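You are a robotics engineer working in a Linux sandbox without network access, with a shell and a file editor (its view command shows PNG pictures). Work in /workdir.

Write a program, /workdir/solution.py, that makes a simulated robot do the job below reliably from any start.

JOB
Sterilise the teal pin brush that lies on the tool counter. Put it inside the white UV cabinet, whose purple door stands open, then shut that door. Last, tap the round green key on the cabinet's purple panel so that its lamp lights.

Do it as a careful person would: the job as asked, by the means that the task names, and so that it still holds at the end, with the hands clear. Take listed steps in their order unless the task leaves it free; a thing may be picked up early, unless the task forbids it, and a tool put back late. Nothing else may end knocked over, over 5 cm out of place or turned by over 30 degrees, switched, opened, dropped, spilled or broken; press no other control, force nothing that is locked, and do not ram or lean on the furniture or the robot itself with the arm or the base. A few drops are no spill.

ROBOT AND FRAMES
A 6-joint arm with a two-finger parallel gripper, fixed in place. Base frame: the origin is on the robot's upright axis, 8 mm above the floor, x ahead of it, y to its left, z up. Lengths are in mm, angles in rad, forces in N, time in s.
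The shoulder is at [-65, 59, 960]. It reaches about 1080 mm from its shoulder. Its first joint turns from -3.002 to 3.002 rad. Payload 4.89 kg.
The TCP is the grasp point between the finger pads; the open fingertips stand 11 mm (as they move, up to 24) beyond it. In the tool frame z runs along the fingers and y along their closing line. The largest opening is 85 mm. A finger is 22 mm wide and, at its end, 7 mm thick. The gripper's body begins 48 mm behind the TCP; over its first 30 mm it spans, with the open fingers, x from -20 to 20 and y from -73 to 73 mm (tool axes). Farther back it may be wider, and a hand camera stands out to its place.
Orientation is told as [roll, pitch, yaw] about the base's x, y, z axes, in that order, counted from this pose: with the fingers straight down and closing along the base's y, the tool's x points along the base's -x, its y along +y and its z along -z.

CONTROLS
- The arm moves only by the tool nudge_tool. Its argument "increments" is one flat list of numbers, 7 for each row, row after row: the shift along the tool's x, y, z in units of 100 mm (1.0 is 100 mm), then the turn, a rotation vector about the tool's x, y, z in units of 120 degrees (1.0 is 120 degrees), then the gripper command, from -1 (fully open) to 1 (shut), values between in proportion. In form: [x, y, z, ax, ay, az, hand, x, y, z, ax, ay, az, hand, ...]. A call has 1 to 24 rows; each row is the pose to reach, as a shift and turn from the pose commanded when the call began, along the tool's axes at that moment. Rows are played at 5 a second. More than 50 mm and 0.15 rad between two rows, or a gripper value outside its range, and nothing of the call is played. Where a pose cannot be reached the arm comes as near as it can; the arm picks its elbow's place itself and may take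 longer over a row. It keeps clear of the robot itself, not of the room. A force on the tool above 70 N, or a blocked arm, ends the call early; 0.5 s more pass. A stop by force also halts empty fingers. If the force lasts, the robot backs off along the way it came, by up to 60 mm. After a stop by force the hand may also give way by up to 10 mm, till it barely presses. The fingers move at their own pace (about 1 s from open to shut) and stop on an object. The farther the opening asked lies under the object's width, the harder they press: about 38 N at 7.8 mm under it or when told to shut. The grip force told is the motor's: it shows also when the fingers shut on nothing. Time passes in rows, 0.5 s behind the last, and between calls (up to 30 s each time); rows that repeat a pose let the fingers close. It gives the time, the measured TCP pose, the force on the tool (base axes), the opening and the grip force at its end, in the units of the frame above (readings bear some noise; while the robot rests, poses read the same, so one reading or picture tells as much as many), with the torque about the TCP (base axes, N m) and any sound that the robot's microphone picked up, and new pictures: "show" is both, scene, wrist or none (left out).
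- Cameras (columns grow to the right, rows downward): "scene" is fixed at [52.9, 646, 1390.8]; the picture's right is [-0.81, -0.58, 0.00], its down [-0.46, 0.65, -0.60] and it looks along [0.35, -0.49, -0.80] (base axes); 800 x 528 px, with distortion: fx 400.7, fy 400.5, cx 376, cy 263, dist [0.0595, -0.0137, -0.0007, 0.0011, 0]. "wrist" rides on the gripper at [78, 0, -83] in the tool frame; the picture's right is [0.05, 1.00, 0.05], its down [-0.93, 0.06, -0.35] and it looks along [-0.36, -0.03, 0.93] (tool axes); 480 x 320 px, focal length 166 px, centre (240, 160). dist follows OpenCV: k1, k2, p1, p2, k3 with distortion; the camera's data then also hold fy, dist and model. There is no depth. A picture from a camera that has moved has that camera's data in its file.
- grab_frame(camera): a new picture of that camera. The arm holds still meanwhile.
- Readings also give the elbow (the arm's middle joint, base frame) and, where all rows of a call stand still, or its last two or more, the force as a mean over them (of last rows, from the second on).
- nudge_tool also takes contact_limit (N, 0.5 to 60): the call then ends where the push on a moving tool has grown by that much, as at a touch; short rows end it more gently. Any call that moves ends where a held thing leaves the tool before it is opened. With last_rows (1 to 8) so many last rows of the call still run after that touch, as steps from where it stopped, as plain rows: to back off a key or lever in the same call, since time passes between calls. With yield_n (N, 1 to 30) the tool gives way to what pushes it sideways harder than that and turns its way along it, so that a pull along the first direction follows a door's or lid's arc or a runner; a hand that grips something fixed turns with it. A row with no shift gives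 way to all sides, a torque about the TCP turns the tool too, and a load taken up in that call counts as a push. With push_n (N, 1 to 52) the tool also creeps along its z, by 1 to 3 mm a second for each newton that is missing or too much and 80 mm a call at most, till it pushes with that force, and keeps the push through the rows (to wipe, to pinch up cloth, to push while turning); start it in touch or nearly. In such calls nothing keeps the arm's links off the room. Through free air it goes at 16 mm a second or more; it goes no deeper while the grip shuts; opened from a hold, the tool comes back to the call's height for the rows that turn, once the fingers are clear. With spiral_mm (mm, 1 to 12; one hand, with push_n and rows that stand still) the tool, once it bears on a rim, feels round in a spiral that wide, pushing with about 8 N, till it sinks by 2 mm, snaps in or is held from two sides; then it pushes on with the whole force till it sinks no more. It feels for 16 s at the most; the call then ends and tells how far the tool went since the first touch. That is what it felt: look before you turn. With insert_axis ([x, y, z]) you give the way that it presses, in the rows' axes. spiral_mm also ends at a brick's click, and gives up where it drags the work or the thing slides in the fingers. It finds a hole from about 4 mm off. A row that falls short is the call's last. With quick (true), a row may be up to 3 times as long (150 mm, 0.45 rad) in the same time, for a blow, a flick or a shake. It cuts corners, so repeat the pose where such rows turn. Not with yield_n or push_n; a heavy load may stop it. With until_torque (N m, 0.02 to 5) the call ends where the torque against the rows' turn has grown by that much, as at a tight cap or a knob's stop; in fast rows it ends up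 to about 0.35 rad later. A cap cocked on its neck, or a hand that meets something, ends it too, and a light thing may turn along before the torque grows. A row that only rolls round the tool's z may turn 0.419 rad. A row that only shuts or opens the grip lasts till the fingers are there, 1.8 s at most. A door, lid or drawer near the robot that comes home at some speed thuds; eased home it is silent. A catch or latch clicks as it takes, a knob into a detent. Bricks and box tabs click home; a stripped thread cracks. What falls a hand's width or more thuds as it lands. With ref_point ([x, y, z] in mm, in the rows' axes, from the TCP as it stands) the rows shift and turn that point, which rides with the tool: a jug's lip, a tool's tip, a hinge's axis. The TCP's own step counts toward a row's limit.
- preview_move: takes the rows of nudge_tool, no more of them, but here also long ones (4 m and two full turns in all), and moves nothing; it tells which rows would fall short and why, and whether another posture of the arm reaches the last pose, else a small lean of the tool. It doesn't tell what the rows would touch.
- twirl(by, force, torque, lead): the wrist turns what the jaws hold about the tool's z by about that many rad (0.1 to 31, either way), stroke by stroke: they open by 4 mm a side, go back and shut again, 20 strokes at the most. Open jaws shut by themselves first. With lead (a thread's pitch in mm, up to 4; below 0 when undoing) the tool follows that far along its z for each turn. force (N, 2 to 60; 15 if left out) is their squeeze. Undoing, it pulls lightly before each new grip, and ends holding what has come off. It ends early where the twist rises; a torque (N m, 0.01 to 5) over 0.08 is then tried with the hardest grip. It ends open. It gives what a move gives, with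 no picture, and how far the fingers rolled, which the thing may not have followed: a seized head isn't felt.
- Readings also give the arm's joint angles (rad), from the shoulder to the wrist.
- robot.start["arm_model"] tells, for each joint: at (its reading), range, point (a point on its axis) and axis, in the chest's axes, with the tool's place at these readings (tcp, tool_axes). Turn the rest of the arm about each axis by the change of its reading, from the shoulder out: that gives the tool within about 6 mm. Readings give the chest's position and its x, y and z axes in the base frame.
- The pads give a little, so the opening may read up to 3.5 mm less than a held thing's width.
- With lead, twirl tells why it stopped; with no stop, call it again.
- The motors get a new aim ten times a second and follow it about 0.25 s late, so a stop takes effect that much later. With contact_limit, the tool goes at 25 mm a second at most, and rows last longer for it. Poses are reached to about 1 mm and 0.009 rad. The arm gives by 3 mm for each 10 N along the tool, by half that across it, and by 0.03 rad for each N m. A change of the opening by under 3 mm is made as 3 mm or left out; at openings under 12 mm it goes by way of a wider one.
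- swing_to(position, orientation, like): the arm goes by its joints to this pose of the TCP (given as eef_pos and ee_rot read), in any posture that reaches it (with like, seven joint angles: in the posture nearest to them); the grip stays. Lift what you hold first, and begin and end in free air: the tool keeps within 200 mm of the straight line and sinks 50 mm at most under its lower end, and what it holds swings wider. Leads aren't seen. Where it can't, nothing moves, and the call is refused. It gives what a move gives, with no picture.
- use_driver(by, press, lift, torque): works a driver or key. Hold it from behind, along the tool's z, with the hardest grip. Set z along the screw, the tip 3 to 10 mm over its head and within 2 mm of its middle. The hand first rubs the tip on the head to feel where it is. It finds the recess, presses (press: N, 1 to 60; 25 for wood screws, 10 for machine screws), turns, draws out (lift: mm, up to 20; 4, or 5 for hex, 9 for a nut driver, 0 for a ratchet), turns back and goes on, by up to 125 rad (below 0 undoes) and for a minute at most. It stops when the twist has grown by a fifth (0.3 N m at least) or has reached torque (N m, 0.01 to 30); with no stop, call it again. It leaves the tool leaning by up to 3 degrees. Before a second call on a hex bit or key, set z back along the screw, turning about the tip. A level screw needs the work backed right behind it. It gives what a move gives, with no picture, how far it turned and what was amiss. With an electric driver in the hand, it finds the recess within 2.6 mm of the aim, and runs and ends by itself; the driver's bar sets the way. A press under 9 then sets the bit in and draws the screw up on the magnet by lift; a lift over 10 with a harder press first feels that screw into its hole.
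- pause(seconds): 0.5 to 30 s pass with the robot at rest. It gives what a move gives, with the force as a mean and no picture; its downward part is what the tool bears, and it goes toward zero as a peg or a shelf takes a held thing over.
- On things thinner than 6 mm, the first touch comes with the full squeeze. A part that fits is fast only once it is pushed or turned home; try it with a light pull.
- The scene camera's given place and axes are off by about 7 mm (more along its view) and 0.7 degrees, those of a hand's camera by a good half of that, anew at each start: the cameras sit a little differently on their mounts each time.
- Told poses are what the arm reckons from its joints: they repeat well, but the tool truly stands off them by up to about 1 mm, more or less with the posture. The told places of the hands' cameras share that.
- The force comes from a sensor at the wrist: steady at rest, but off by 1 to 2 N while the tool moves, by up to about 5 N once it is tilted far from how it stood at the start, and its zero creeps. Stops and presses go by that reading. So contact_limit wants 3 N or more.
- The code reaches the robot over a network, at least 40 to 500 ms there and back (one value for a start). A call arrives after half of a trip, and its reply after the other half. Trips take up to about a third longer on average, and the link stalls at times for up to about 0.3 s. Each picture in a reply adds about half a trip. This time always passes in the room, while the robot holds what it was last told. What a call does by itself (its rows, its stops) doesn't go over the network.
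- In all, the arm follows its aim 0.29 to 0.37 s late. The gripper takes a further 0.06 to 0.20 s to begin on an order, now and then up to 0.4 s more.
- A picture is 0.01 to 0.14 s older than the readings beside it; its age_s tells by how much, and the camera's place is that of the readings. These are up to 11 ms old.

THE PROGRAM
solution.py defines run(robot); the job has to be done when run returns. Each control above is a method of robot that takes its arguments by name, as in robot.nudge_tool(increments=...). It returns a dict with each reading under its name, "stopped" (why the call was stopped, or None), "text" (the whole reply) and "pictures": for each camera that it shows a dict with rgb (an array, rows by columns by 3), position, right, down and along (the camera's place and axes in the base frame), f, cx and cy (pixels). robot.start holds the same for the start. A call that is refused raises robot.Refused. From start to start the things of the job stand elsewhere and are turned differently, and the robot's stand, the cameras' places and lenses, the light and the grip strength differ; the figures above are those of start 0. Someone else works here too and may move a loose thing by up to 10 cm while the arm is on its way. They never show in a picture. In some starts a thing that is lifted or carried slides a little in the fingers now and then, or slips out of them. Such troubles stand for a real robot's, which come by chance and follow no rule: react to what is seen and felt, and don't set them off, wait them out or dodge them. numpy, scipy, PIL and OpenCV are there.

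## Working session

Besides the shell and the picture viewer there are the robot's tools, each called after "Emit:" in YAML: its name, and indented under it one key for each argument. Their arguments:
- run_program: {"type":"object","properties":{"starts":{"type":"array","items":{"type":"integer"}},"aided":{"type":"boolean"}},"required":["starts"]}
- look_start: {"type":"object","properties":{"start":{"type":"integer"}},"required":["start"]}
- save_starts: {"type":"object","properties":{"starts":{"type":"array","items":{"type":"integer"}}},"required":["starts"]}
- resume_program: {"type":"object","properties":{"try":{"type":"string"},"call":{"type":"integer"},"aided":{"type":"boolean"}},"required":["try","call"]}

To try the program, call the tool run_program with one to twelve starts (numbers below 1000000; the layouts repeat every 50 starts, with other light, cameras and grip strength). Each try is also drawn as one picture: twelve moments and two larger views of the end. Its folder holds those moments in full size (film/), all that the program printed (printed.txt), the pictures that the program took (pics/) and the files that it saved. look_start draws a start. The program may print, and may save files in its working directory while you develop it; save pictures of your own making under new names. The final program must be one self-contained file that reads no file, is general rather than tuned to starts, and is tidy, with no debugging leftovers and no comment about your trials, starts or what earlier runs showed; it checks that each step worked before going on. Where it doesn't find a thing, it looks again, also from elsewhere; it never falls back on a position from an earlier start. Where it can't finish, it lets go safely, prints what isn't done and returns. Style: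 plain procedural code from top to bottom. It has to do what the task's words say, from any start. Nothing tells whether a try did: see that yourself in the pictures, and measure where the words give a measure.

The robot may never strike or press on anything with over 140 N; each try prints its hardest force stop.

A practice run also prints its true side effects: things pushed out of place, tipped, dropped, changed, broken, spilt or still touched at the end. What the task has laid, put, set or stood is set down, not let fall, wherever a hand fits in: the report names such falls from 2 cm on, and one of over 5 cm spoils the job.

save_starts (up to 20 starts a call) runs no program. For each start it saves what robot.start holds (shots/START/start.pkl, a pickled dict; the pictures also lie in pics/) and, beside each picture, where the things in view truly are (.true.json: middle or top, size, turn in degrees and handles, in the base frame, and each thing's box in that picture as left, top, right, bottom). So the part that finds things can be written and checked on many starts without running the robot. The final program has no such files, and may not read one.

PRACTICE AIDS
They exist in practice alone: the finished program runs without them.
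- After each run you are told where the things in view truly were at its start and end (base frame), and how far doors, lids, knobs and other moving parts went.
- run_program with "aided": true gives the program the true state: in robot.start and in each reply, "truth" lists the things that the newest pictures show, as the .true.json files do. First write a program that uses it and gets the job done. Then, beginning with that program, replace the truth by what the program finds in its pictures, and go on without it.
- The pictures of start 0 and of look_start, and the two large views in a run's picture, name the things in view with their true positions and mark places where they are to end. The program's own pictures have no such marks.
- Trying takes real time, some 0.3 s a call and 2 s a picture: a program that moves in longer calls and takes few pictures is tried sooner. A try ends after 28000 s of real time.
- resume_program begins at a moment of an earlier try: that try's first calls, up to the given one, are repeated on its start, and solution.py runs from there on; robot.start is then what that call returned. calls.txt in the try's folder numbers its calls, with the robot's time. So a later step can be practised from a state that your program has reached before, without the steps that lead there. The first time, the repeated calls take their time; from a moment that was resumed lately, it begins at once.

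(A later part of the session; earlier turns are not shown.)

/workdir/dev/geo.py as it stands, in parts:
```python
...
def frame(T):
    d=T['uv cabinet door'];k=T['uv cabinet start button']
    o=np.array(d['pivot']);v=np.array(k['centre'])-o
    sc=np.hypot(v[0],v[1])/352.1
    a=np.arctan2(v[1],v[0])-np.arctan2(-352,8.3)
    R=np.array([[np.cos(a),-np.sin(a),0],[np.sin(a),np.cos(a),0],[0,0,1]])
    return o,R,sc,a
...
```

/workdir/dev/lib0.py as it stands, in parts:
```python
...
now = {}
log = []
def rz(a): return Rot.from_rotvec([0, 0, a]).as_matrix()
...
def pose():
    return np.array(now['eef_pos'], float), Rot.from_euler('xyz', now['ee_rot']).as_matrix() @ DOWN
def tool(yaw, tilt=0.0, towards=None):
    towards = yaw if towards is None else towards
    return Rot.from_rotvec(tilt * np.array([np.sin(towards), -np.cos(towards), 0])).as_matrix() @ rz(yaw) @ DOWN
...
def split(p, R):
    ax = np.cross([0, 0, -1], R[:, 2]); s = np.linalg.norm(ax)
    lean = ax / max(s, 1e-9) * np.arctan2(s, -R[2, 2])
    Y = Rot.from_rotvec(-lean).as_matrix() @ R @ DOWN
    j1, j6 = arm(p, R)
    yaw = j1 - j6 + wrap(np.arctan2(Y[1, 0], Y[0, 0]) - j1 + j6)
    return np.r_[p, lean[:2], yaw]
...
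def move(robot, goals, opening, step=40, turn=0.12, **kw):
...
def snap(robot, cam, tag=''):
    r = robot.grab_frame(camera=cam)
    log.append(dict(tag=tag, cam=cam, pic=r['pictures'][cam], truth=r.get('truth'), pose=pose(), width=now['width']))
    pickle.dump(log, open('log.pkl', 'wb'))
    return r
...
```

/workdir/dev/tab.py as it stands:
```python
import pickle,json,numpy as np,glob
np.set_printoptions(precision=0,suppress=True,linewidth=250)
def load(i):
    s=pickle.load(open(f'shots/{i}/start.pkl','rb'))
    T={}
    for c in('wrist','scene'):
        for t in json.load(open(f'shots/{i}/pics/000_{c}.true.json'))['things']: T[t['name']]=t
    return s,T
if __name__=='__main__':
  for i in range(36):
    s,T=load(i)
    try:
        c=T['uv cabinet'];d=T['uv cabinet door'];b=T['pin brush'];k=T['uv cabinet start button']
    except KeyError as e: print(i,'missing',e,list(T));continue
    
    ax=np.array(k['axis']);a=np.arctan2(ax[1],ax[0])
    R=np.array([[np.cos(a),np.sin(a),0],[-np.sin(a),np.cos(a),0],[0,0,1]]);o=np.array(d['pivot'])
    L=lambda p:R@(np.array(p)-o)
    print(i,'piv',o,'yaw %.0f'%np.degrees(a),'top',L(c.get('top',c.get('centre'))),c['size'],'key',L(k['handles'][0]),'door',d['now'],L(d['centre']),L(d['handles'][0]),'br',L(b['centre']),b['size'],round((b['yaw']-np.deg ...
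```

View /workdir/runs/005_start15/film.png

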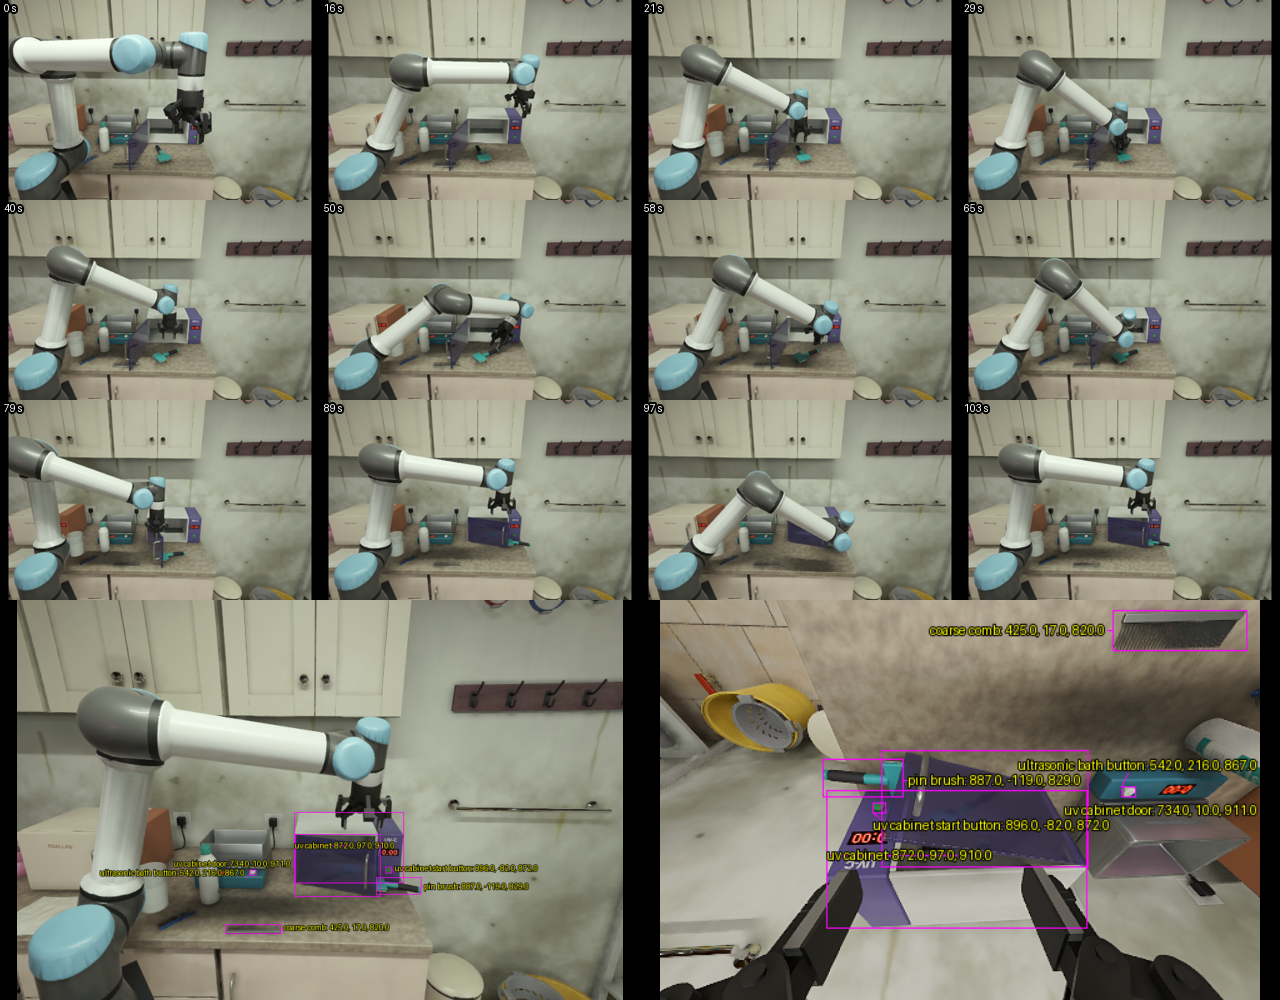

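```bash
cd /workdir; mkdir -p src; cat > src/a_head.py <<'E'
"""Put the pin brush into the UV cabinet, shut its door and tap the green key.

Lengths are in mm and angles in rad. The cabinet's frame has its origin at the foot of the door's
hinge, x into the cabinet, y to the left and z up. Shapes are given in that frame at nominal size;
the actual size and place are measured in the pictures.
"""
from itertools import product
from types import SimpleNamespace

import cv2
import numpy as np
from scipy import ndimage
from scipy.optimize import least_squares
from scipy.spatial import cKDTree
from scipy.spatial.transform import Rotation

DEG = np.pi / 180
UP = np.array([0.0, 0.0, 1.0])
FINGERS_DOWN = np.diag([-1.0, 1.0, -1.0])

# A cabinet's place is the vector [x, y, z, yaw, size, door angle].
YAW, SIZE, DOOR = 3, 4, 5

# The cabinet's shape; a box is its lowest and its highest corner, the door's as when shut.
FRONT, BACK, LEFT, RIGHT = 13.3, 246.0, -8.0, -296.0
COUNTER, FLOOR, TOP = -4.4, 5.8, 201.0
KEY = np.array([3.7, -352.0, 57.3])
PANEL = np.array([[FRONT, -398.0, COUNTER], [259.0, -306.0, TOP]])
LEAF = np.array([[0.5, -305.0, 2.0], [9.0, -3.0, 198.0]])
HANDLE = np.array([[-44.0, -274.0, 35.0], [0.0, -258.0, 165.0]])
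WALLS = np.array([[[FRONT, -398, COUNTER], [260, RIGHT, TOP]],
                  [[FRONT, LEFT, COUNTER], [260, 2, TOP]],
                  [[FRONT, RIGHT, TOP - 10], [260, LEFT, TOP]],
                  [[BACK, RIGHT, COUNTER], [260, LEFT, TOP]]])
E
cat > src/b_geo.py <<'E'


class Unfinished(Exception):
    """The job cannot go on."""


# ---------------------------------------------------------------- frames

def wrap(angle):
    return (angle + np.pi) % (2 * np.pi) - np.pi


def about_z(angle):
    c, s = np.cos(angle), np.sin(angle)
    return np.array([[c, -s, 0.0], [s, c, 0.0], [0.0, 0.0, 1.0]])


def grid(xs, ys, zs):
    return np.array(list(product(xs, ys, zs)), float)


def to_base(cabinet, points):
    return cabinet[:3] + cabinet[SIZE] * np.asarray(points, float) @ about_z(cabinet[YAW]).T


def to_cabinet(cabinet, points):
    return (points - cabinet[:3]) @ about_z(cabinet[YAW]) / cabinet[SIZE]


def swung(points, angle):
    """Where points of the shut door are once it stands open by that angle."""
    return np.asarray(points, float) @ about_z(angle)
E
cat > src/c_see.py <<'E'


# ---------------------------------------------------------------- pictures

def read_picture(picture):
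    """A picture's camera data and, for each colour that matters, a map from 0 to 1."""
    rgb = cv2.GaussianBlur(np.asarray(picture["rgb"], np.float32), (0, 0), 0.7)
    light = rgb.min(axis=2)
    white = np.median(rgb[light >= np.percentile(light, 70)], axis=0) + 1
    red, green, blue = np.moveaxis(rgb * 170 / white + 10, 2, 0)

    def ramp(value, low, high):
        return np.clip((value - low) / (high - low), 0, 1)

    over_red, over_blue = np.log(green / red), np.log(green / blue)
    return SimpleNamespace(
        rgb=rgb,
        position=np.array(picture["position"], float),
        axes=np.array([picture["right"], picture["down"], picture["along"]], float),
        focus=np.array([picture["f"], picture.get("fy", picture["f"])]),
        centre=np.array([picture["cx"], picture["cy"]]) - 0.5,
        dist=np.array(picture.get("dist", np.zeros(5)), float),
        blueness=blue - green,
        purple=ramp(-over_blue, 0.15, 0.35) * ramp(-over_red, -0.25, -0.05),
        teal=ramp(over_red, 0.2, 0.6) * ramp(over_red - 2 * np.abs(over_blue), -0.1, 0.1),
        green=ramp(over_red, 0.15, 0.5) * ramp(over_blue, 0.1, 0.3),
        red=ramp(np.log(red / np.maximum(green, blue)), 0.2, 0.5),
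        dark=ramp(-np.maximum(red, green), -105, -65))


def remounted(view, error):
    """The view with its camera shifted by error[:3] and turned by error[3:], in its own axes."""
    axes = Rotation.from_rotvec(error[3:]).as_matrix() @ view.axes
    return SimpleNamespace(**{**vars(view), "axes": axes,
                              "position": view.position + error[:3] @ view.axes})


def project(view, points):
    """Pixels of points in the base frame; those behind the camera fall outside the picture."""
    local = (points - view.position) @ view.axes.T
    depth = np.maximum(local[..., 2], 1.0)
    x, y = local[..., 0] / depth, local[..., 1] / depth
    k1, k2, p1, p2, k3 = view.dist
    r2 = np.minimum(x * x + y * y, 2.5)
    radial = 1 + r2 * (k1 + r2 * (k2 + r2 * k3))
    bent = np.stack([x * radial + 2 * p1 * x * y + p2 * (r2 + 2 * x * x),
                     y * radial + 2 * p2 * x * y + p1 * (r2 + 2 * y * y)], axis=-1)
    return bent * view.focus + view.centre


def ray(view, pixel):
    bent = ((pixel - view.centre) / view.focus).reshape(1, 1, 2)
    way = np.append(cv2.undistortPoints(bent, np.eye(3), view.dist), 1) @ view.axes
    return way / np.linalg.norm(way)


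def at_height(view, pixel, height):
    way = ray(view, pixel)
    return view.position + way * (height - view.position[2]) / min(way[2], -1e-3)


def sample(image, pixels, outside=0.0):
    return ndimage.map_coordinates(image, [pixels[..., 1], pixels[..., 0]], order=1, cval=outside)


def share(view, colour, points):
    """How much of that colour the view shows at the points, as a mean over the last axis."""
    return sample(colour, project(view, points)).mean(axis=-1)


def blobs(colour, least_area):
    """The middles of a colour's patches, the largest first."""
    _, _, stats, middles = cv2.connectedComponentsWithStats((colour > 0.5).astype(np.uint8))
    areas = stats[1:, cv2.CC_STAT_AREA]
    return [middles[1 + i] for i in np.argsort(-areas) if areas[i] >= least_area]


# ---------------------------------------------------------------- finding the cabinet

def spot_cabinet(view, known=None):
    """The cabinet's rough place from one view, or None.

    Each green patch amid purple is tried as the key, at all distances and headings. With a known
    cabinet, its height and size are kept.
    """
    front = grid([FRONT], [-384, -320], [10, 35, 60, 85, 155]) - KEY
    top = grid([40, 90, 140, 190, 235], [-380, -324], [TOP]) - KEY
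    digits = grid([FRONT], [-372, -362, -352, -342, -332], [122, 128, 134]) - KEY
    around = np.vstack([grid([40, 130, 220], [-285, -200], [TOP]),
                        grid([290], [-380, -324], [TOP]),
                        grid([-15], [-380, -324], [COUNTER])]) - KEY
    leaf = grid([4], np.linspace(-290, -30, 6), [20, 100, 180])
    angles = np.arange(0, 116, 5) * DEG
    leaves = np.array([swung(leaf, angle) for angle in angles]) - KEY
    size = 1.0 if known is None else known[SIZE]
    amid_purple = cv2.blur(view.purple, (31, 31))
    best, best_score = None, 0.6
    for pixel in blobs(view.green, 4):
        if sample(amid_purple, pixel[None])[0] < 0.1:
            continue
        if known is None:
            keys = view.position + np.geomspace(150, 2500, 110)[:, None] * ray(view, pixel)
        else:
            keys = at_height(view, pixel, to_base(known, KEY)[2])[None]
        for yaw in np.arange(-180, 180, 4) * DEG:
            turn = size * about_z(yaw).T
            if (keys[0] - view.position) @ turn[0] <= 0:
                continue
            doors = share(view, view.purple, keys[:, None, None] + leaves @ turn)
            scores = (share(view, view.purple, keys[:, None] + front @ turn)
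                      + share(view, view.purple, keys[:, None] + top @ turn)
                      + share(view, view.red, keys[:, None] + digits @ turn)
                      - share(view, view.purple, keys[:, None] + around @ turn)
                      + doors.max(axis=1) / 2) / 3.5
            i = scores.argmax()
            if scores[i] > best_score:
                best_score = scores[i]
                best = np.r_[keys[i] - KEY @ turn, yaw, size, angles[doors[i].argmax()]]
    return best


def box_outline(box, eye, hidden_face=None):
    """Points on a box's outline as seen from eye, each with one further along and one inside."""
    faces = {(axis, side) for axis, side in product(range(3), range(2))
             if (eye[axis] - box[side, axis]) * (side - 0.5) > 0} - {hidden_face}
    marks = []
    for (axis, side), other, end in product(sorted(faces), range(3), range(2)):
        if other != axis and (other, end) not in faces:
            along = 3 - axis - other
            for place in np.arange(box[0, along] + 12, box[1, along] - 11, 11):
                point = np.zeros(3)
                point[[axis, other, along]] = box[side, axis], box[end, other], place
                marks.append([point, point + np.eye(3)[along],
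                              point + np.eye(3)[other] * (0.5 - end)])
    return np.array(marks).reshape(-1, 3, 3)


def match_outline(view, cabinet, on_door, reach):
    """Seek the purple's edge within reach pixels of the outline of the door or the panel.

    Gives the outline's points that have such an edge, the edge's pixels and its normals.
    """
    angle = cabinet[DOOR] * on_door
    eye = swung(to_cabinet(cabinet, view.position), -angle)
    marks = box_outline(LEAF, eye) if on_door else box_outline(PANEL, eye, hidden_face=(1, 1))
    pixels, further, inside = project(view, to_base(cabinet, swung(marks, angle))).swapaxes(0, 1)
    normals = (further - pixels)[:, ::-1] * [1, -1]
    normals *= np.sign(np.sum(normals * (pixels - inside), axis=1, keepdims=True))
    normals /= np.linalg.norm(normals, axis=1, keepdims=True) + 1e-9
    steps = np.arange(-reach, reach + 0.1, 0.2)
    lines = pixels[:, None] + steps[:, None] * normals[:, None]
    across = normals[:, None]
    fall = sample(view.blueness, lines - across) - sample(view.blueness, lines + across)
    fall *= ((sample(view.purple, lines - 2.5 * across) > 0.5)
             & (sample(view.purple, lines + 2.5 * across, outside=1.0) < 0.5))
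    peak = fall.argmax(axis=1)
    good = (fall.max(axis=1) > 8) & (peak > 0) & (peak < len(steps) - 1)
    return marks[good, 0], lines[good, peak[good]], normals[good]


def fit_cabinet(views, cabinet, leeway):
    """Fit the cabinet's place and the camera's mounting error to the purple edges and the key.

    leeway tells how far each of these twelve numbers is expected to change. Gives both, or None
    twice where too little of the cabinet agrees with the fit.
    """
    first = np.r_[cabinet, np.zeros(6)]

    def misfit(change, matches):
        place, error = np.split(first + change * leeway, 2)
        moved = [remounted(view, error) for view in views]
        gaps = [0.3 * change]
        for i, on_door, points, pixels, normals in matches:
            seen = project(moved[i], to_base(place, swung(points, place[DOOR] * on_door)))
            gaps.append(np.sum((seen - pixels) * normals, axis=1) * (0.3 if on_door else 0.5))
        return np.concatenate(gaps)

    change = np.zeros(12)
    for reach in (14, 9, 5, 3, 3):
        place, error = np.split(first + change * leeway, 2)
        matches = []
        for i, view in enumerate(remounted(view, error) for view in views):
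            matches += [(i, on_door, *match_outline(view, place, on_door, reach))
                        for on_door in (False, True)]
            middle = KEY + [3.5, 0, 0]
            matches += [(i, False, np.array([middle, middle]), pixel, 3 * np.eye(2))
                        for pixel in blobs(view.green, 8)
                        if np.linalg.norm(pixel - project(view, to_base(place, middle))) < reach]
        fit = least_squares(misfit, change, loss="soft_l1", f_scale=0.4, args=(matches,))
        change = fit.x
    if np.sum(np.abs(fit.fun[12:]) < 0.6) < 45 * len(views):
        return None, None
    return np.split(first + change * leeway, 2)
E
cat src/a_head.py src/b_geo.py src/c_see.py > dev/sol.py
cat > dev/t1.py <<'E'
from geo import load,frame
import time
from sol import *
np.set_printoptions(precision=1)
for i in range(36):
    s,T=load(i);o,R,sc,a=frame(T);true=np.r_[o,a,sc,T['uv cabinet door']['now']*DEG];out=[]
    for c in('scene','wrist'):
        t=time.time();v=read_picture(s['pictures'][c]);cab=spot_cabinet(v)
        out.append(None if cab is None else ((to_cabinet(true,to_base(cab,[-130,-220,345]))-[-130,-220,345]).round().tolist(),round(wrap(cab[3]-a)/DEG),round((cab[5]-true[5])/DEG),round(time.time()-t,1)))
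    print(i,round(sc,2),*out)
E
python3 dev/t1.py
```

```text
0 0.91 ([90.0, -33.0, -42.0], -5, -5, 0.2) None
1 1.01 ([60.0, -18.0, -38.0], -1, 1, 0.2) None
2 1.04 ([59.0, -9.0, -46.0], 0, 10, 0.2) ([23.0, -25.0, -31.0], 4, 10, 0.2)
3 0.94 ([123.0, -24.0, -53.0], -4, 0, 0.2) None
4 1.03 ([31.0, -19.0, -27.0], 5, 12, 0.2) None
5 1.03 ([21.0, 3.0, -16.0], 1, 5, 0.2) None
6 0.95 ([124.0, -11.0, -39.0], -6, 0, 0.2) None
7 1.01 ([23.0, -21.0, -10.0], -2, 1, 0.2) ([43.0, 25.0, -13.0], -10, -44, 0.2)
8 0.93 ([84.0, -14.0, -46.0], -2, 0, 0.2) ([37.0, 41.0, -26.0], -2, 5, 0.2)
9 0.93 ([112.0, -3.0, 1.0], 0, -3, 0.2) None
10 0.91 ([131.0, -52.0, -42.0], 0, 2, 0.2) ([22.0, -16.0, -20.0], 4, 12, 0.2)
11 0.93 ([46.0, 12.0, -154.0], 2, 21, 0.2) ([18.0, 52.0, -31.0], -2, -4, 0.2)
12 0.93 ([120.0, -24.0, -55.0], -1, -85, 0.2) None
13 0.94 ([54.0, -34.0, -44.0], 3, 5, 0.2) ([49.0, 27.0, -32.0], -9, -10, 0.2)
14 1.01 ([22.0, 7.0, -3.0], -1, 6, 0.2) None
15 0.9 None None
16 1.04 ([-16.0, -9.0, 18.0], -1, 2, 0.2) None
17 1.0 ([20.0, -11.0, -1.0], -3, 0, 0.2) ([3.0, 4.0, -31.0], 5, 10, 0.2)
18 0.95 ([66.0, -12.0, -43.0], -1, 1, 0.2) None
19 1.04 ([-6.0, -4.0, 4.0], 1, -95, 0.2) None
20 0.95 ([82.0, -21.0, -47.0], -5, -95, 0.2) ([13.0, -17.0, -34.0], 3, 10, 0.2)
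21 1.03 ([80.0, 6.0, -45.0], -9, 1, 0.2) ([19.0, -11.0, -24.0], 3, 10, 0.2)
22 1.04 ([19.0, 15.0, -45.0], 8, 9, 0.2) None
23 0.91 ([149.0, 34.0, -111.0], -4, 10, 0.2) None
24 0.92 ([104.0, -15.0, -48.0], -2, 0, 0.2) None
25 0.95 ([94.0, -34.0, -25.0], -3, 0, 0.2) None
26 1.02 ([21.0, 12.0, -35.0], 4, 5, 0.2) None
27 0.91 ([149.0, -43.0, -50.0], -1, 3, 0.2) None
28 1.01 ([59.0, -26.0, -39.0], -4, 0, 0.2) ([20.0, 13.0, -25.0], 0, 5, 0.2)
29 1.01 ([36.0, -34.0, -72.0], -2, 16, 0.2) ([7.0, -20.0, -20.0], 6, 11, 0.2)
30 1.0 ([16.0, -2.0, -12.0], 0, 10, 0.2) ([8.0, 21.0, -38.0], 0, 5, 0.2)
31 0.92 ([146.0, -41.0, -56.0], 0, 4, 0.2) None
32 0.94 ([64.0, -72.0, -37.0], 5, -100, 0.2) None
33 1.03 ([19.0, 10.0, -11.0], -3, 0, 0.2) ([11.0, -5.0, -12.0], 1, 5, 0.2)
34 0.95 ([35.0, 45.0, -47.0], 2, 5, 0.2) None
35 1.02 ([30.0, -1.0, -26.0], -4, 10, 0.2) None
```

```bash
cd /workdir; python3 - <<'E'
import re
p='src/c_see.py';s=open(p).read()
s=s.replace("""    front = grid([FRONT], [-384, -320], [10, 35, 60, 85, 155]) - KEY
    top = grid([40, 90, 140, 190, 235], [-380, -324], [TOP]) - KEY
    digits = grid([FRONT], [-372, -362, -352, -342, -332], [122, 128, 134]) - KEY
    around = np.vstack([grid([40, 130, 220], [-285, -200], [TOP]),
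                        grid([290], [-380, -324], [TOP]),
                        grid([-15], [-380, -324], [COUNTER])]) - KEY
""","""    front = grid([FRONT], [-390, -352, -314], [6, 30, 85, 105, 152, 194]) - KEY
    top = grid([30, 85, 140, 195, 245], [-388, -316], [TOP]) - KEY
    digits = grid([FRONT], np.linspace(-378, -326, 7), [120, 128, 136]) - KEY
    around = np.vstack([grid([40, 130, 220], [-294, -200], [TOP]),
                        grid([285], [-380, -324], [TOP]),
                        grid([-5], [-380, -324], [COUNTER])]) - KEY
""")
open(p,'w').write(s)
E
cat src/a_head.py src/b_geo.py src/c_see.py > dev/sol.py
cat > dev/t1.py <<'E'
from geo import load,frame
import time
from sol import *
np.set_printoptions(precision=1)
for i in range(36):
    s,T=load(i);o,R,sc,a=frame(T);true=np.r_[o,a,sc,T['uv cabinet door']['now']*DEG];out=[]
    f=lambda cab:None if cab is None else ((to_cabinet(true,to_base(cab,[-130,-220,345]))-[-130,-220,345]).round().astype(int).tolist(),round(wrap(cab[3]-a)/DEG),round((cab[5]-true[5])/DEG))
    for c in('scene','wrist'):
        t=time.time();v=read_picture(s['pictures'][c]);cab=spot_cabinet(v);out.append(f(cab))
        if cab is not None: out.append(f(fit_cabinet([v],cab,np.r_[60,60,60,.1,1e-4,.2,[1e-6]*6])[0]))
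    print(i,round(sc,2),*out)
E
python3 dev/t1.py
cat > dev/t2.py <<'E'
from geo import load,frame
import time,glob,pickle,sys
from sol import *
np.set_printoptions(precision=1)
for d in sorted(glob.glob('runs/00[45]*')):
    i=int(d.split('start')[1]);s,T=load(i);o,R,sc,a=frame(T);true=np.r_[o,a,sc,T['uv cabinet door']['now']*DEG]
    log=pickle.load(open(d+'/log.pkl','rb'))
    for idx in([0,1,2,3],[0,1,2,3,4]):
        V=[read_picture(log[k]['pic']) for k in idx];t=time.time()
        c0=spot_cabinet(V[0])
        cab,err=fit_cabinet(V,c0,np.r_[50,50,50,.1,.1,.2,4,4,4,[.4*DEG]*3])
        if cab is None: print(i,'none');continue
        e=lambda p:to_cabinet(true,to_base(cab,p))-p
        print(i,'key',e(KEY),'floor',e([13,-150,6]),'top',e([13,-150,200]),'yaw %.1f size %.3f door %.1f'%(wrap(cab[3]-a)/DEG,cab[4]/sc,(cab[5]-true[5])/DEG),err[:3],err[3:]/DEG,round(time.time()-t,1))
E
python3 dev/t2.py
```

```text
0 0.91 ([80, -42, -42], -1, 0) ([62, -34, -29], -1, -1) None
1 1.01 ([60, -18, -38], -1, 1) ([13, -6, -21], 1, 1) None
2 1.04 ([22, -12, -28], 4, 10) ([-15, 6, -1], 0, 1) ([23, -25, -31], 4, 10) ([8, -11, 0], 0, 1)
3 0.94 ([113, -34, -53], 0, 5) ([82, -24, -34], 0, 1) None
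4 1.03 ([17, -12, -13], 1, 7) ([11, -18, -13], 3, 7) None
5 1.03 ([21, 3, -16], 1, 5) ([5, 9, -8], 0, 2) None
6 0.95 ([72, -22, -23], 2, 10) ([69, -15, -20], 0, 1) None
7 1.01 ([23, -21, -10], -2, 1) ([-6, -9, 4], -1, 0) ([6, -4, -5], 2, -59) ([1, -3, 1], 0, 1)
8 0.93 ([111, -23, -67], -2, 10) ([84, -20, -50], 0, 1) ([37, 41, -26], -2, 5) ([16, 22, -1], 0, 0)
9 0.93 ([148, -11, -14], 0, 2) ([116, -8, -1], 1, 1) None
10 0.91 ([131, -52, -42], 0, 2) ([105, -42, -29], 0, 1) ([13, -13, -10], 4, 7) ([15, -4, -6], 1, 1)
11 0.93 ([23, 4, -82], 2, 11) ([11, 5, -40], 0, 0) ([8, 42, -31], 2, 1) ([4, 36, -13], 0, 0)
12 0.93 ([152, -38, -72], -1, -85) ([102, -25, -48], 1, -81) None
13 0.94 ([85, -36, -60], -1, -95) ([59, -30, -45], 1, -92) ([37, 10, -50], -1, 10) ([20, 15, -26], -3, 2)
14 1.01 ([57, -3, -21], -1, 16) ([20, 5, -3], 0, 12) None
15 0.9 None None
16 1.04 ([-16, -9, 18], -1, 2) ([-18, -14, 18], 1, 2) None
17 1.0 ([20, -11, -1], -3, 0) ([3, -13, 4], -1, 0) ([3, 4, -31], 5, 10) ([2, 5, -6], 0, 1)
18 0.95 ([97, -21, -63], -1, 16) ([73, -17, -48], 0, 40) None
19 1.04 ([-6, -4, 4], 1, -95) ([-4, -5, 4], 1, -101) None
20 0.95 ([72, -30, -47], -1, -95) ([43, -17, -23], 0, -92) ([18, -4, -24], -1, 10) ([8, -1, -9], 0, 1)
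21 1.03 ([-5, -7, -9], 3, 6) ([4, 0, -11], 0, 2) ([14, -11, -16], 3, 10) ([5, -5, 5], 0, 1)
22 1.04 ([-1, -5, -18], 4, 14) ([-11, -15, -5], 1, 2) None
23 0.91 ([113, 33, -75], -4, 0) ([57, 21, -32], 0, 1) None
24 0.92 ([138, -22, -65], -2, 0) ([126, -25, -59], -1, 2) None
25 0.95 ([94, -34, -25], -3, 0) ([82, -39, -20], -1, 2) None
26 1.02 ([30, 22, -35], 0, 0) ([7, 1, -13], 0, 2) None
27 0.91 ([149, -43, -50], -1, 3) ([127, -39, -40], 0, 1) None
28 1.01 ([24, -20, -21], 0, 5) ([17, -13, -17], 0, 0) ([40, 30, -25], -8, -10) ([27, 25, -29], -4, 2)
29 1.01 ([36, -34, -72], -2, 16) ([8, -6, -1], 0, 6) ([30, -14, -33], 2, 11) ([6, -4, -11], 0, 1)
30 1.0 ([16, -2, -12], 0, 10) ([6, 1, -7], 0, 2) ([5, 12, -20], 0, 0) ([2, 7, -6], -1, -1)
31 0.92 ([115, -30, -40], 0, 4) ([114, -31, -39], 0, 2) None
32 0.94 ([46, -60, -22], 5, -100) ([46, -43, -14], 1, -94) None
33 1.03 ([19, 10, -11], -3, 0) ([-5, 10, -2], 0, 0) ([5, -3, -4], 1, 5) ([4, -3, -5], 0, 2)
34 0.95 ([35, 45, -47], 2, 5) ([21, 31, -24], 1, 2) None
35 1.02 ([20, -10, -26], 0, 10) ([0, 6, -4], 0, 1) None
2 key [ 7.2  0.7 -8.5] floor [ 3.6  0.4 -8.4] top [ 3.6  0.4 -8.8] yaw 1.0 size 0.998 door 0.6 [ 8.4 -4.7  8.5] [ 0.4 -0.3  1.2] 0.4
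2 key [ 6.2  0.9 -7.5] floor [ 3.1 -0.6 -7.1] top [ 3.1 -0.6 -8.6] yaw 0.9 size 0.992 door 0.6 [ 8.6 -5.1  9.6] [ 0.5 -0.3  1.1] 0.4
12 key [ 10.6   0.2 -12.6] floor [  4.7   2.2 -13. ] top [  4.7   2.2 -11.3] yaw 1.7 size 1.009 door 0.5 [-0.1 -2.5  8.6] [ 0.5 -0.5  1. ] 0.4
12 key [ 4.   0.3 -1.1] floor [ 1.1 -1.9 -0.6] top [ 1.1 -1.9 -2.8] yaw 0.8 size 0.989 door 0.6 [0.4 0.1 5.6] [ 0.5 -0.1  0.3] 0.4
15 key [ 9.2 -0.5 -8.4] floor [ 5.1  0.  -8.5] top [ 5.1  0.  -8.2] yaw 1.2 size 1.002 door 0.6 [ 1.7 -6.4 20.3] [-0.  -0.   0.6] 0.4
15 key [ 5.1  0.4 -2. ] floor [ 1.8 -3.  -1.1] top [ 1.8 -3.  -4.5] yaw 0.9 size 0.983 door 0.8 [ 1.4 -5.6 21. ] [0.  0.1 0.4] 0.4
18 key [ 11.2  -0.7 -12.7] floor [  6.1   0.3 -12.9] top [  6.1   0.3 -12.1] yaw 1.5 size 1.004 door 0.7 [ 0.3 -8.4  6.7] [-0.2 -0.6  0.7] 0.4
18 key [ 5.5 -0.7 -0.5] floor [ 1.5 -2.6  0. ] top [ 1.5 -2.6 -1.9] yaw 1.1 size 0.990 door 1.2 [-0.7 -3.5  0.3] [-0.4 -0.6  0.3] 0.4
19 key [ 12.3   1.3 -21.1] floor [  5.    3.1 -21.6] top [  5.    3.1 -20. ] yaw 2.1 size 1.008 door 0.9 [ 6.1 -7.9  8.9] [ 0.2 -0.4  1.9] 0.3
19 key [  4.8   0.8 -11.7] floor [  3.6  -2.6 -10.8] top [  3.6  -2.6 -14.1] yaw 0.3 size 0.983 door 0.9 [ 9.2 -6.1  9.6] [0.1 0.6 0.5] 0.4
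22 key [ 10.4  -0.4 -13.5] floor [  5.1   1.2 -13.8] top [  5.1   1.2 -12.4] yaw 1.5 size 1.007 door 1.0 [ 4.  -4.7  9.5] [0.3 0.  1. ] 0.4
22 key [ 7.6  0.2 -9.5] floor [ 2.8 -1.6 -9. ] top [  2.8  -1.6 -10.9] yaw 1.4 size 0.990 door 1.1 [ 3.3 -5.4 11.6] [0.4 0.1 0.8] 0.4
24 key [ 7.8  0.2 -7.6] floor [ 3.5  1.4 -7.9] top [ 3.5  1.4 -6.9] yaw 1.2 size 1.005 door 0.6 [ 4.5 -4.2  7.9] [ 0.4 -0.4  0.2] 0.4
24 key [ 4.9  1.1 -3.8] floor [ 0.8 -1.4 -3.2] top [ 0.8 -1.4 -5.7] yaw 1.2 size 0.987 door 0.7 [ 3.5 -5.  10.7] [ 0.5 -0.4  0.1] 0.4
27 key [  8.9   0.6 -13. ] floor [  3.5   1.  -13. ] top [  3.5   1.  -12.8] yaw 1.5 size 1.001 door 0.8 [ 0.5 -7.8 15.8] [ 0.5 -0.6  1.2] 0.4
27 key [  9.3   0.6 -13.6] floor [  3.7   1.1 -13.7] top [  3.7   1.1 -13.4] yaw 1.6 size 1.002 door 0.9 [ 0.2 -7.8 16.2] [ 0.5 -0.7  1.3] 0.5
4 key [ 12.9   1.  -17. ] floor [  5.4   2.6 -17.3] top [  5.4   2.6 -16. ] yaw 2.1 size 1.007 door 0.8 [-0.1 -5.1  3.6] [0.1 0.2 1.2] 0.4
4 key [  8.9   0.5 -12.4] floor [  4.8  -0.3 -12.1] top [  4.8  -0.3 -13.1] yaw 1.2 size 0.995 door 0.7 [ 0.4 -5.5  3.6] [0.2 0.5 0.3] 0.4
```

```bash
cd /workdir; cat > dev/cal.py <<'E'
from geo import load,frame
import time,glob,pickle,sys
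import sol
from sol import *
np.set_printoptions(precision=2)
D=[]
for d in sorted(glob.glob('runs/00[345]*')):
    i=int(d.split('start')[1]);s,T=load(i);o,R,sc,a=frame(T);true=np.r_[o,a,sc,T['uv cabinet door']['now']*DEG]
    log=pickle.load(open(d+'/log.pkl','rb'))
    if i in(12,15,27): log=log[:8]
    V=[(read_picture(l['pic']),np.r_[true[:5],0] if l['tag'] in('shut','key0') else true) for l in log if l['cam']=='wrist' and l['tag'] in('A','B','C','look','pre','inside','shut','key0')]
    D.append((i,V))
E=np.zeros((len(D),6));sg=np.r_[4,4,4,[.4*DEG]*3]
P0=PANEL.copy();L0=LEAF.copy();g=np.zeros(20)
# g: panel6, leaf6, keymid x, px bias, pp2, round
for it,reach in enumerate((10,6,3,3)):
    M=[]
    for j,(i,V) in enumerate(D):
        for v,true in V:
            w=remounted(v,E[j])
            for od in(0,1):
                pts,pix,n=match_outline(w,true,od,reach)
                B=LEAF if od else PANEL
                M.append((j,v,true,od,pts,pix,n,(pts==B[0]),(pts==B[1])))
            for px in blobs(w.green,8):
                if np.linalg.norm(px-project(w,to_base(true,KEY+[3,0,0])))<reach+2: M.append((j,v,true,2,np.array([KEY,KEY]),px,3*np.eye(2),None,None))
    def res(x,det=False):
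        g=x[:20];E=x[20:].reshape(-1,6)*sg;out=[x[20:]*.3,g*.02]
        for j,v,true,od,pts,pix,n,lo,hi in M:
            if od==2: p=pts+[g[12],0,0]
            else: p=swung(pts+lo*g[6*od:6*od+3]+hi*g[6*od+3:6*od+6],true[5]*od)
            r=np.sum((project(remounted(v,E[j]),to_base(true,p))+g[14:16]-pix)*n,1)+(g[13] if od<2 else 0)
            out.append(r*(1 if det else .3 if od==1 else .5))
        return out[2:] if det else np.concatenate(out)
    f=least_squares(res,np.r_[g,(E/sg).ravel()],loss='soft_l1',f_scale=.3,max_nfev=12);g=f.x[:20];E=f.x[20:].reshape(-1,6)*sg
print(PANEL+g[:6].reshape(2,3));print(LEAF+g[6:12].reshape(2,3));print(g[12:16]);print(np.c_[E[:,:3],E[:,3:]/DEG])
from collections import defaultdict
S=defaultdict(list)
for m,r in zip(M,res(f.x,True)):
    if m[3]==2: S['key']+=list(r/3);continue
    for k in range(len(r)): S[(m[3],*(m[8][k].astype(int)-m[7][k]).tolist())].append(r[k])
for k in S: print(k,len(S[k]),np.percentile(S[k],[10,50,90]))
pickle.dump({i:e for (i,_),e in zip(D,E)},open('dev/mounts.pkl','wb'))
E
time python3 dev/cal.py
```

```text
[[  15.1  -396.44   -2.23]
 [ 258.55 -307.22  199.32]]
[[   2.74 -302.7     0.19]
 [   9.75   -0.67  198.03]]
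[ 5.21 -0.29 -0.08  0.23]
[[ 2.65  0.78  3.4   0.26 -0.3   0.1 ]
 [ 7.06 -1.62  4.15  0.45 -0.2   0.35]
 [-2.11  1.59  4.71  0.44 -0.32 -0.24]
 [-0.51 -3.36 17.36 -0.08 -0.17 -0.06]
 [-1.27 -3.21  1.13 -0.38 -0.6  -0.33]
 [ 4.5   1.85 -2.99  0.02  0.18  0.27]
 [ 2.85 -0.35  3.04  0.4   0.25 -0.09]
 [ 2.9  -2.85  7.24  0.48 -0.29 -0.72]
 [ 0.34 -2.48  9.35  0.44 -0.29  0.11]
 [-1.18  1.86 -5.98 -0.13  0.51 -0.46]]
(0, -1, -1, 0) 883 [-0.46  0.03  0.57]
(0, -1, 1, 0) 827 [-0.39  0.1   0.48]
(0, -1, 0, -1) 386 [-0.63 -0.04  0.49]
(0, 1, 0, 1) 250 [-0.6  -0.05  0.48]
(0, 0, -1, 1) 557 [-0.4   0.    0.51]
(0, 0, 1, 1) 753 [-0.5  -0.05  0.38]
(1, 1, 1, 0) 428 [-0.75 -0.1   0.48]
(1, 1, 0, -1) 795 [-0.46 -0.05  0.44]
(1, -1, 0, 1) 399 [-0.62 -0.05  0.61]
key 118 [-0.29  0.03  0.43]
(1, 1, -1, 0) 225 [-0.57  0.03  0.7 ]
(0, -1, 0, 1) 23 [-1.35 -0.77 -0.21]
(1, -1, -1, 0) 6 [-0.28 -0.08  0.44]
(1, -1, 1, 0) 115 [-0.02  0.4   0.79]
(1, -1, 0, -1) 299 [-0.86 -0.05  0.58]
(1, 1, 0, 1) 140 [-0.66 -0.03  0.55]
real	0m23.838s
user	0m27.351s
sys	0m0.619s
```

```bash
cd /workdir; python3 - <<'E'
p='src/a_head.py';s=open(p).read()
s=s.replace("PANEL = np.array([[FRONT, -398.0, COUNTER], [259.0, -306.0, TOP]])","PANEL = np.array([[15.0, -396.5, -2.2], [258.5, -307.2, 199.3]])")
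s=s.replace("LEAF = np.array([[0.5, -305.0, 2.0], [9.0, -3.0, 198.0]])","LEAF = np.array([[2.6, -302.7, 0.3], [9.8, -0.7, 198.0]])")
open(p,'w').write(s)
p='src/c_see.py';s=open(p).read()
s=s.replace("KEY + [3.5, 0, 0]","KEY + [5, 0, 0]")
s=s.replace("    return marks[good, 0], lines[good, peak[good]], normals[good]","    glare = 0.3 * normals[good]  # bright surroundings bleed over the darker purple\n    return marks[good, 0], lines[good, peak[good]] + glare, normals[good]")
open(p,'w').write(s)
E
cat src/a_head.py src/b_geo.py src/c_see.py > dev/sol.py
cat dev/lib0.py > solution.py; cat >> solution.py <<'E'
def run(robot):
    now.update(robot.start)
    T = {t['name']: t for t in robot.start['truth']}
    o, s, a = frame(T)
    W = lambda x, y, z: o + s * rz(a) @ np.array([x, y, z], float)
    rad = np.radians
    p, R = pose()
    A = W(-130, -220, 345)
    move(robot, [(np.r_[p[:2], max(p[2], A[2])], R), (A, tool(a, rad(10)))], 85)
    snap(robot, 'wrist', 'A')
    for tag, x, y, z, h, t in [('A2', -130, -265, 345, 0, 10), ('B', -150, -300, 330, 75, 15), ('B2', -195, -290, 330, 75, 15), ('C', -150, -170, 320, -75, 15),
                               ('E', -150, -90, 300, 0, 20), ('F', -110, -200, 200, 0, 15), ('G', -110, -200, 220, -15, 45), ('H', -50, -300, 230, 0, 40)]:
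        move(robot, [(W(x, y, z), tool(a + rad(h), rad(t), a))], 85); snap(robot, 'wrist', tag)
E
```

```text
(no output)
```

Emit:
run_program:
  starts: [29,15,9,19,79,27]
  aided: true

```text
start 29: the program ran to its end; ended at 30 s after 18 calls; force stops 0; side effects: none; picture: runs/006_start29/film.png
truly, at the start (base frame, mm): pin brush middle [230.0, -471.0, 935.0], turned -91.0 degrees; uv cabinet top [386.0, -705.0, 929.0], turned -136.0 degrees; uv cabinet door middle [312.0, -382.0, 1023.0], turned to 98.6 degrees (shut 0.0, open 105.0); uv cabinet start button middle [159.0, -761.0, 981.0], slid to -0.0 (shut 0.0, open 4.0); neutral shampoo bottle middle [-20.0, -606.0, 1023.0], turned 156.0 degrees; uv cabinet middle [360.0, -745.0, 1023.0], turned -136.0 degrees; empty bottle middle [455.0, -359.0, 1002.0], turned 78.0 degrees; coarse comb middle [391.0, -307.0, 922.0], turned 37.0 degrees
truly, at the end (base frame, mm): pin brush middle [230.0, -471.0, 935.0], turned -91.0 degrees; uv cabinet top [386.0, -705.0, 929.0], turned -136.0 degrees; uv cabinet door middle [312.0, -382.0, 1023.0], turned to 98.6 degrees (shut 0.0, open 105.0); uv cabinet start button middle [159.0, -761.0, 981.0], slid to -0.0 (shut 0.0, open 4.0); uv cabinet middle [360.0, -745.0, 1023.0], turned -136.0 degrees; neutral shampoo bottle middle [-20.0, -606.0, 1023.0], turned 156.0 degrees; uv cabinet plug middle [372.0, -1047.0, 1054.0], turned -136.0 degrees
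truly, parts that move: uv cabinet door turns from 0 (shut) to 105 (open) degrees: 98.6 at the start, 98.6 to 98.6 on the way, 98.6 at the end; uv cabinet start button slides from 0 (shut) to 4 (open) mm: -0 at the start, -0 to -0 on the way, -0 at the end; ultrasonic bath button slides from 0 (shut) to 4 (open) mm: -0 at the start, -0 to -0 on the way, -0 at the end

start 15: the program ran to its end; ended at 30 s after 18 calls; force stops 0; side effects: none; picture: runs/006_start15/film.png
truly, at the start (base frame, mm): pin brush middle [625.0, -38.0, 832.0], turned -114.0 degrees; uv cabinet top [814.0, 100.0, 827.0], turned -43.0 degrees; uv cabinet door middle [519.0, 31.0, 912.0], turned to 105.0 degrees (shut 0.0, open 105.0); uv cabinet start button middle [875.0, -101.0, 873.0], slid to -0.0 (shut 0.0, open 4.0)
truly, at the end (base frame, mm): pin brush middle [625.0, -38.0, 832.0], turned -114.0 degrees; uv cabinet top [814.0, 100.0, 827.0], turned -43.0 degrees; uv cabinet door middle [519.0, 31.0, 912.0], turned to 105.0 degrees (shut 0.0, open 105.0); uv cabinet start button middle [875.0, -101.0, 873.0], slid to -0.0 (shut 0.0, open 4.0); uv cabinet middle [852.0, 79.0, 910.0], turned -43.0 degrees; ultrasonic bath button middle [542.0, 216.0, 867.0], slid to -0.0 (shut 0.0, open 4.0)
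truly, parts that move: uv cabinet door turns from 0 (shut) to 105 (open) degrees: 105 at the start, 105 to 105 on the way, 105 at the end; uv cabinet start button slides from 0 (shut) to 4 (open) mm: -0 at the start, -0 to -0 on the way, -0 at the end; ultrasonic bath button slides from 0 (shut) to 4 (open) mm: -0 at the start, -0 to -0 on the way, -0 at the end

start 9: the program ran to its end; ended at 27 s after 18 calls; force stops 0; side effects: none; picture: runs/006_start9/film.png
truly, at the start (base frame, mm): pin brush middle [230.0, 588.0, 853.0], turned -50.0 degrees; uv cabinet top [191.0, 783.0, 847.0], turned 6.0 degrees; uv cabinet door middle [75.0, 508.0, 934.0], turned to 93.1 degrees (shut 0.0, open 105.0); uv cabinet start button middle [387.0, 694.0, 895.0], slid to -0.0 (shut 0.0, open 4.0); empty bottle middle [-125.0, 547.0, 914.0], turned -73.0 degrees; ultrasonic bath button middle [-83.0, 651.0, 889.0], slid to -0.0 (shut 0.0, open 4.0); coarse comb middle [-45.0, 525.0, 840.0], turned -113.0 degrees; ultrasonic bath middle [-167.0, 719.0, 909.0], turned 6.0 degrees; face comb middle [-229.0, 424.0, 840.0], turned 173.0 degrees; ultrasonic bath plug middle [-88.0, 972.0, 962.0], turned 6.0 degrees; ultrasonic bath cord middle [-98.0, 915.0, 862.0]
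truly, at the end (base frame, mm): pin brush middle [230.0, 588.0, 853.0], turned -50.0 degrees; uv cabinet top [191.0, 783.0, 847.0], turned 6.0 degrees; uv cabinet door middle [75.0, 508.0, 934.0], turned to 93.1 degrees (shut 0.0, open 105.0); uv cabinet start button middle [387.0, 694.0, 895.0], slid to -0.0 (shut 0.0, open 4.0); uv cabinet middle [232.0, 797.0, 933.0], turned 6.0 degrees
truly, parts that move: uv cabinet door turns from 0 (shut) to 105 (open) degrees: 93.1 at the start, 93.1 to 93.1 on the way, 93.1 at the end; uv cabinet start button slides from 0 (shut) to 4 (open) mm: -0 at the start, -0 to -0 on the way, -0 at the end; ultrasonic bath button slides from 0 (shut) to 4 (open) mm: -0 at the start, -0 to -0 on the way, -0 at the end

start 19: the program ran to its end; ended at 24 s after 18 calls; force stops 0; side effects: none; picture: runs/006_start19/film.png
truly, at the start (base frame, mm): pin brush middle [556.0, -97.0, 947.0], turned -111.0 degrees; uv cabinet top [783.0, -326.0, 941.0], turned -135.0 degrees; uv cabinet door middle [717.0, 16.0, 1039.0], turned to 105.0 degrees (shut 0.0, open 105.0); uv cabinet start button middle [550.0, -386.0, 994.0], slid to -0.0 (shut 0.0, open 4.0); coarse comb middle [712.0, 43.0, 933.0], turned 90.0 degrees; chicken dog food can middle [875.0, 78.0, 986.0], turned 145.0 degrees; face comb middle [880.0, 236.0, 933.0], turned 51.0 degrees
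truly, at the end (base frame, mm): pin brush middle [556.0, -97.0, 947.0], turned -111.0 degrees; uv cabinet top [783.0, -326.0, 941.0], turned -135.0 degrees; uv cabinet door middle [717.0, 16.0, 1039.0], turned to 105.0 degrees (shut 0.0, open 105.0); uv cabinet start button middle [550.0, -386.0, 994.0], slid to -0.0 (shut 0.0, open 4.0); uv cabinet middle [757.0, -367.0, 1037.0], turned -135.0 degrees
truly, parts that move: uv cabinet door turns from 0 (shut) to 105 (open) degrees: 105 at the start, 105 to 105 on the way, 105 at the end; uv cabinet start button slides from 0 (shut) to 4 (open) mm: -0 at the start, -0 to -0 on the way, -0 at the end; ultrasonic bath button slides from 0 (shut) to 4 (open) mm: -0 at the start, -0 to -0 on the way, -0 at the end

start 79: the program ran to its end; ended at 14 s after 18 calls; force stops 0; side effects: none; picture: runs/006_start79/film.png
truly, at the start (base frame, mm): pin brush middle [230.0, -471.0, 935.0], turned -91.0 degrees; uv cabinet door middle [312.0, -382.0, 1023.0], turned to 98.6 degrees (shut 0.0, open 105.0); uv cabinet start button middle [159.0, -761.0, 981.0], slid to -0.0 (shut 0.0, open 4.0); neutral shampoo bottle middle [-20.0, -606.0, 1023.0], turned 156.0 degrees
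truly, at the end (base frame, mm): pin brush middle [230.0, -471.0, 935.0], turned -91.0 degrees; uv cabinet top [386.0, -705.0, 929.0], turned -136.0 degrees; uv cabinet door middle [312.0, -382.0, 1023.0], turned to 98.6 degrees (shut 0.0, open 105.0); uv cabinet start button middle [159.0, -761.0, 981.0], slid to -0.0 (shut 0.0, open 4.0); neutral shampoo bottle middle [-20.0, -606.0, 1023.0], turned 156.0 degrees
truly, parts that move: uv cabinet door turns from 0 (shut) to 105 (open) degrees: 98.6 at the start, 98.6 to 98.6 on the way, 98.6 at the end; uv cabinet start button slides from 0 (shut) to 4 (open) mm: -0 at the start, -0 to -0 on the way, -0 at the end

start 27: the program ran to its end; ended at 27 s after 18 calls; force stops 0; side effects: none; picture: runs/006_start27/film.png
truly, at the start (base frame, mm): pin brush middle [522.0, -161.0, 830.0], turned -147.0 degrees; uv cabinet top [822.0, -215.0, 825.0], turned -129.0 degrees; uv cabinet door middle [712.0, 55.0, 909.0], turned to 92.5 degrees (shut 0.0, open 105.0); uv cabinet start button middle [625.0, -288.0, 871.0], slid to -0.0 (shut 0.0, open 4.0); coarse comb middle [819.0, 162.0, 818.0], turned 52.0 degrees; face comb middle [811.0, 261.0, 818.0], turned 38.0 degrees; ultrasonic bath button middle [921.0, 65.0, 866.0], slid to -0.0 (shut 0.0, open 4.0)
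truly, at the end (base frame, mm): pin brush middle [522.0, -161.0, 830.0], turned -147.0 degrees; uv cabinet top [822.0, -215.0, 825.0], turned -129.0 degrees; uv cabinet door middle [712.0, 55.0, 909.0], turned to 92.5 degrees (shut 0.0, open 105.0); uv cabinet start button middle [625.0, -288.0, 871.0], slid to -0.0 (shut 0.0, open 4.0); uv cabinet middle [803.0, -253.0, 909.0], turned -129.0 degrees; ultrasonic bath button middle [921.0, 65.0, 866.0], slid to -0.0 (shut 0.0, open 4.0)
truly, parts that move: uv cabinet door turns from 0 (shut) to 105 (open) degrees: 92.5 at the start, 92.5 to 92.5 on the way, 92.5 at the end; uv cabinet start button slides from 0 (shut) to 4 (open) mm: -0 at the start, -0 to -0 on the way, -0 at the end; ultrasonic bath button slides from 0 (shut) to 4 (open) mm: -0 at the start, -0 to -0 on the way, -0 at the end
```

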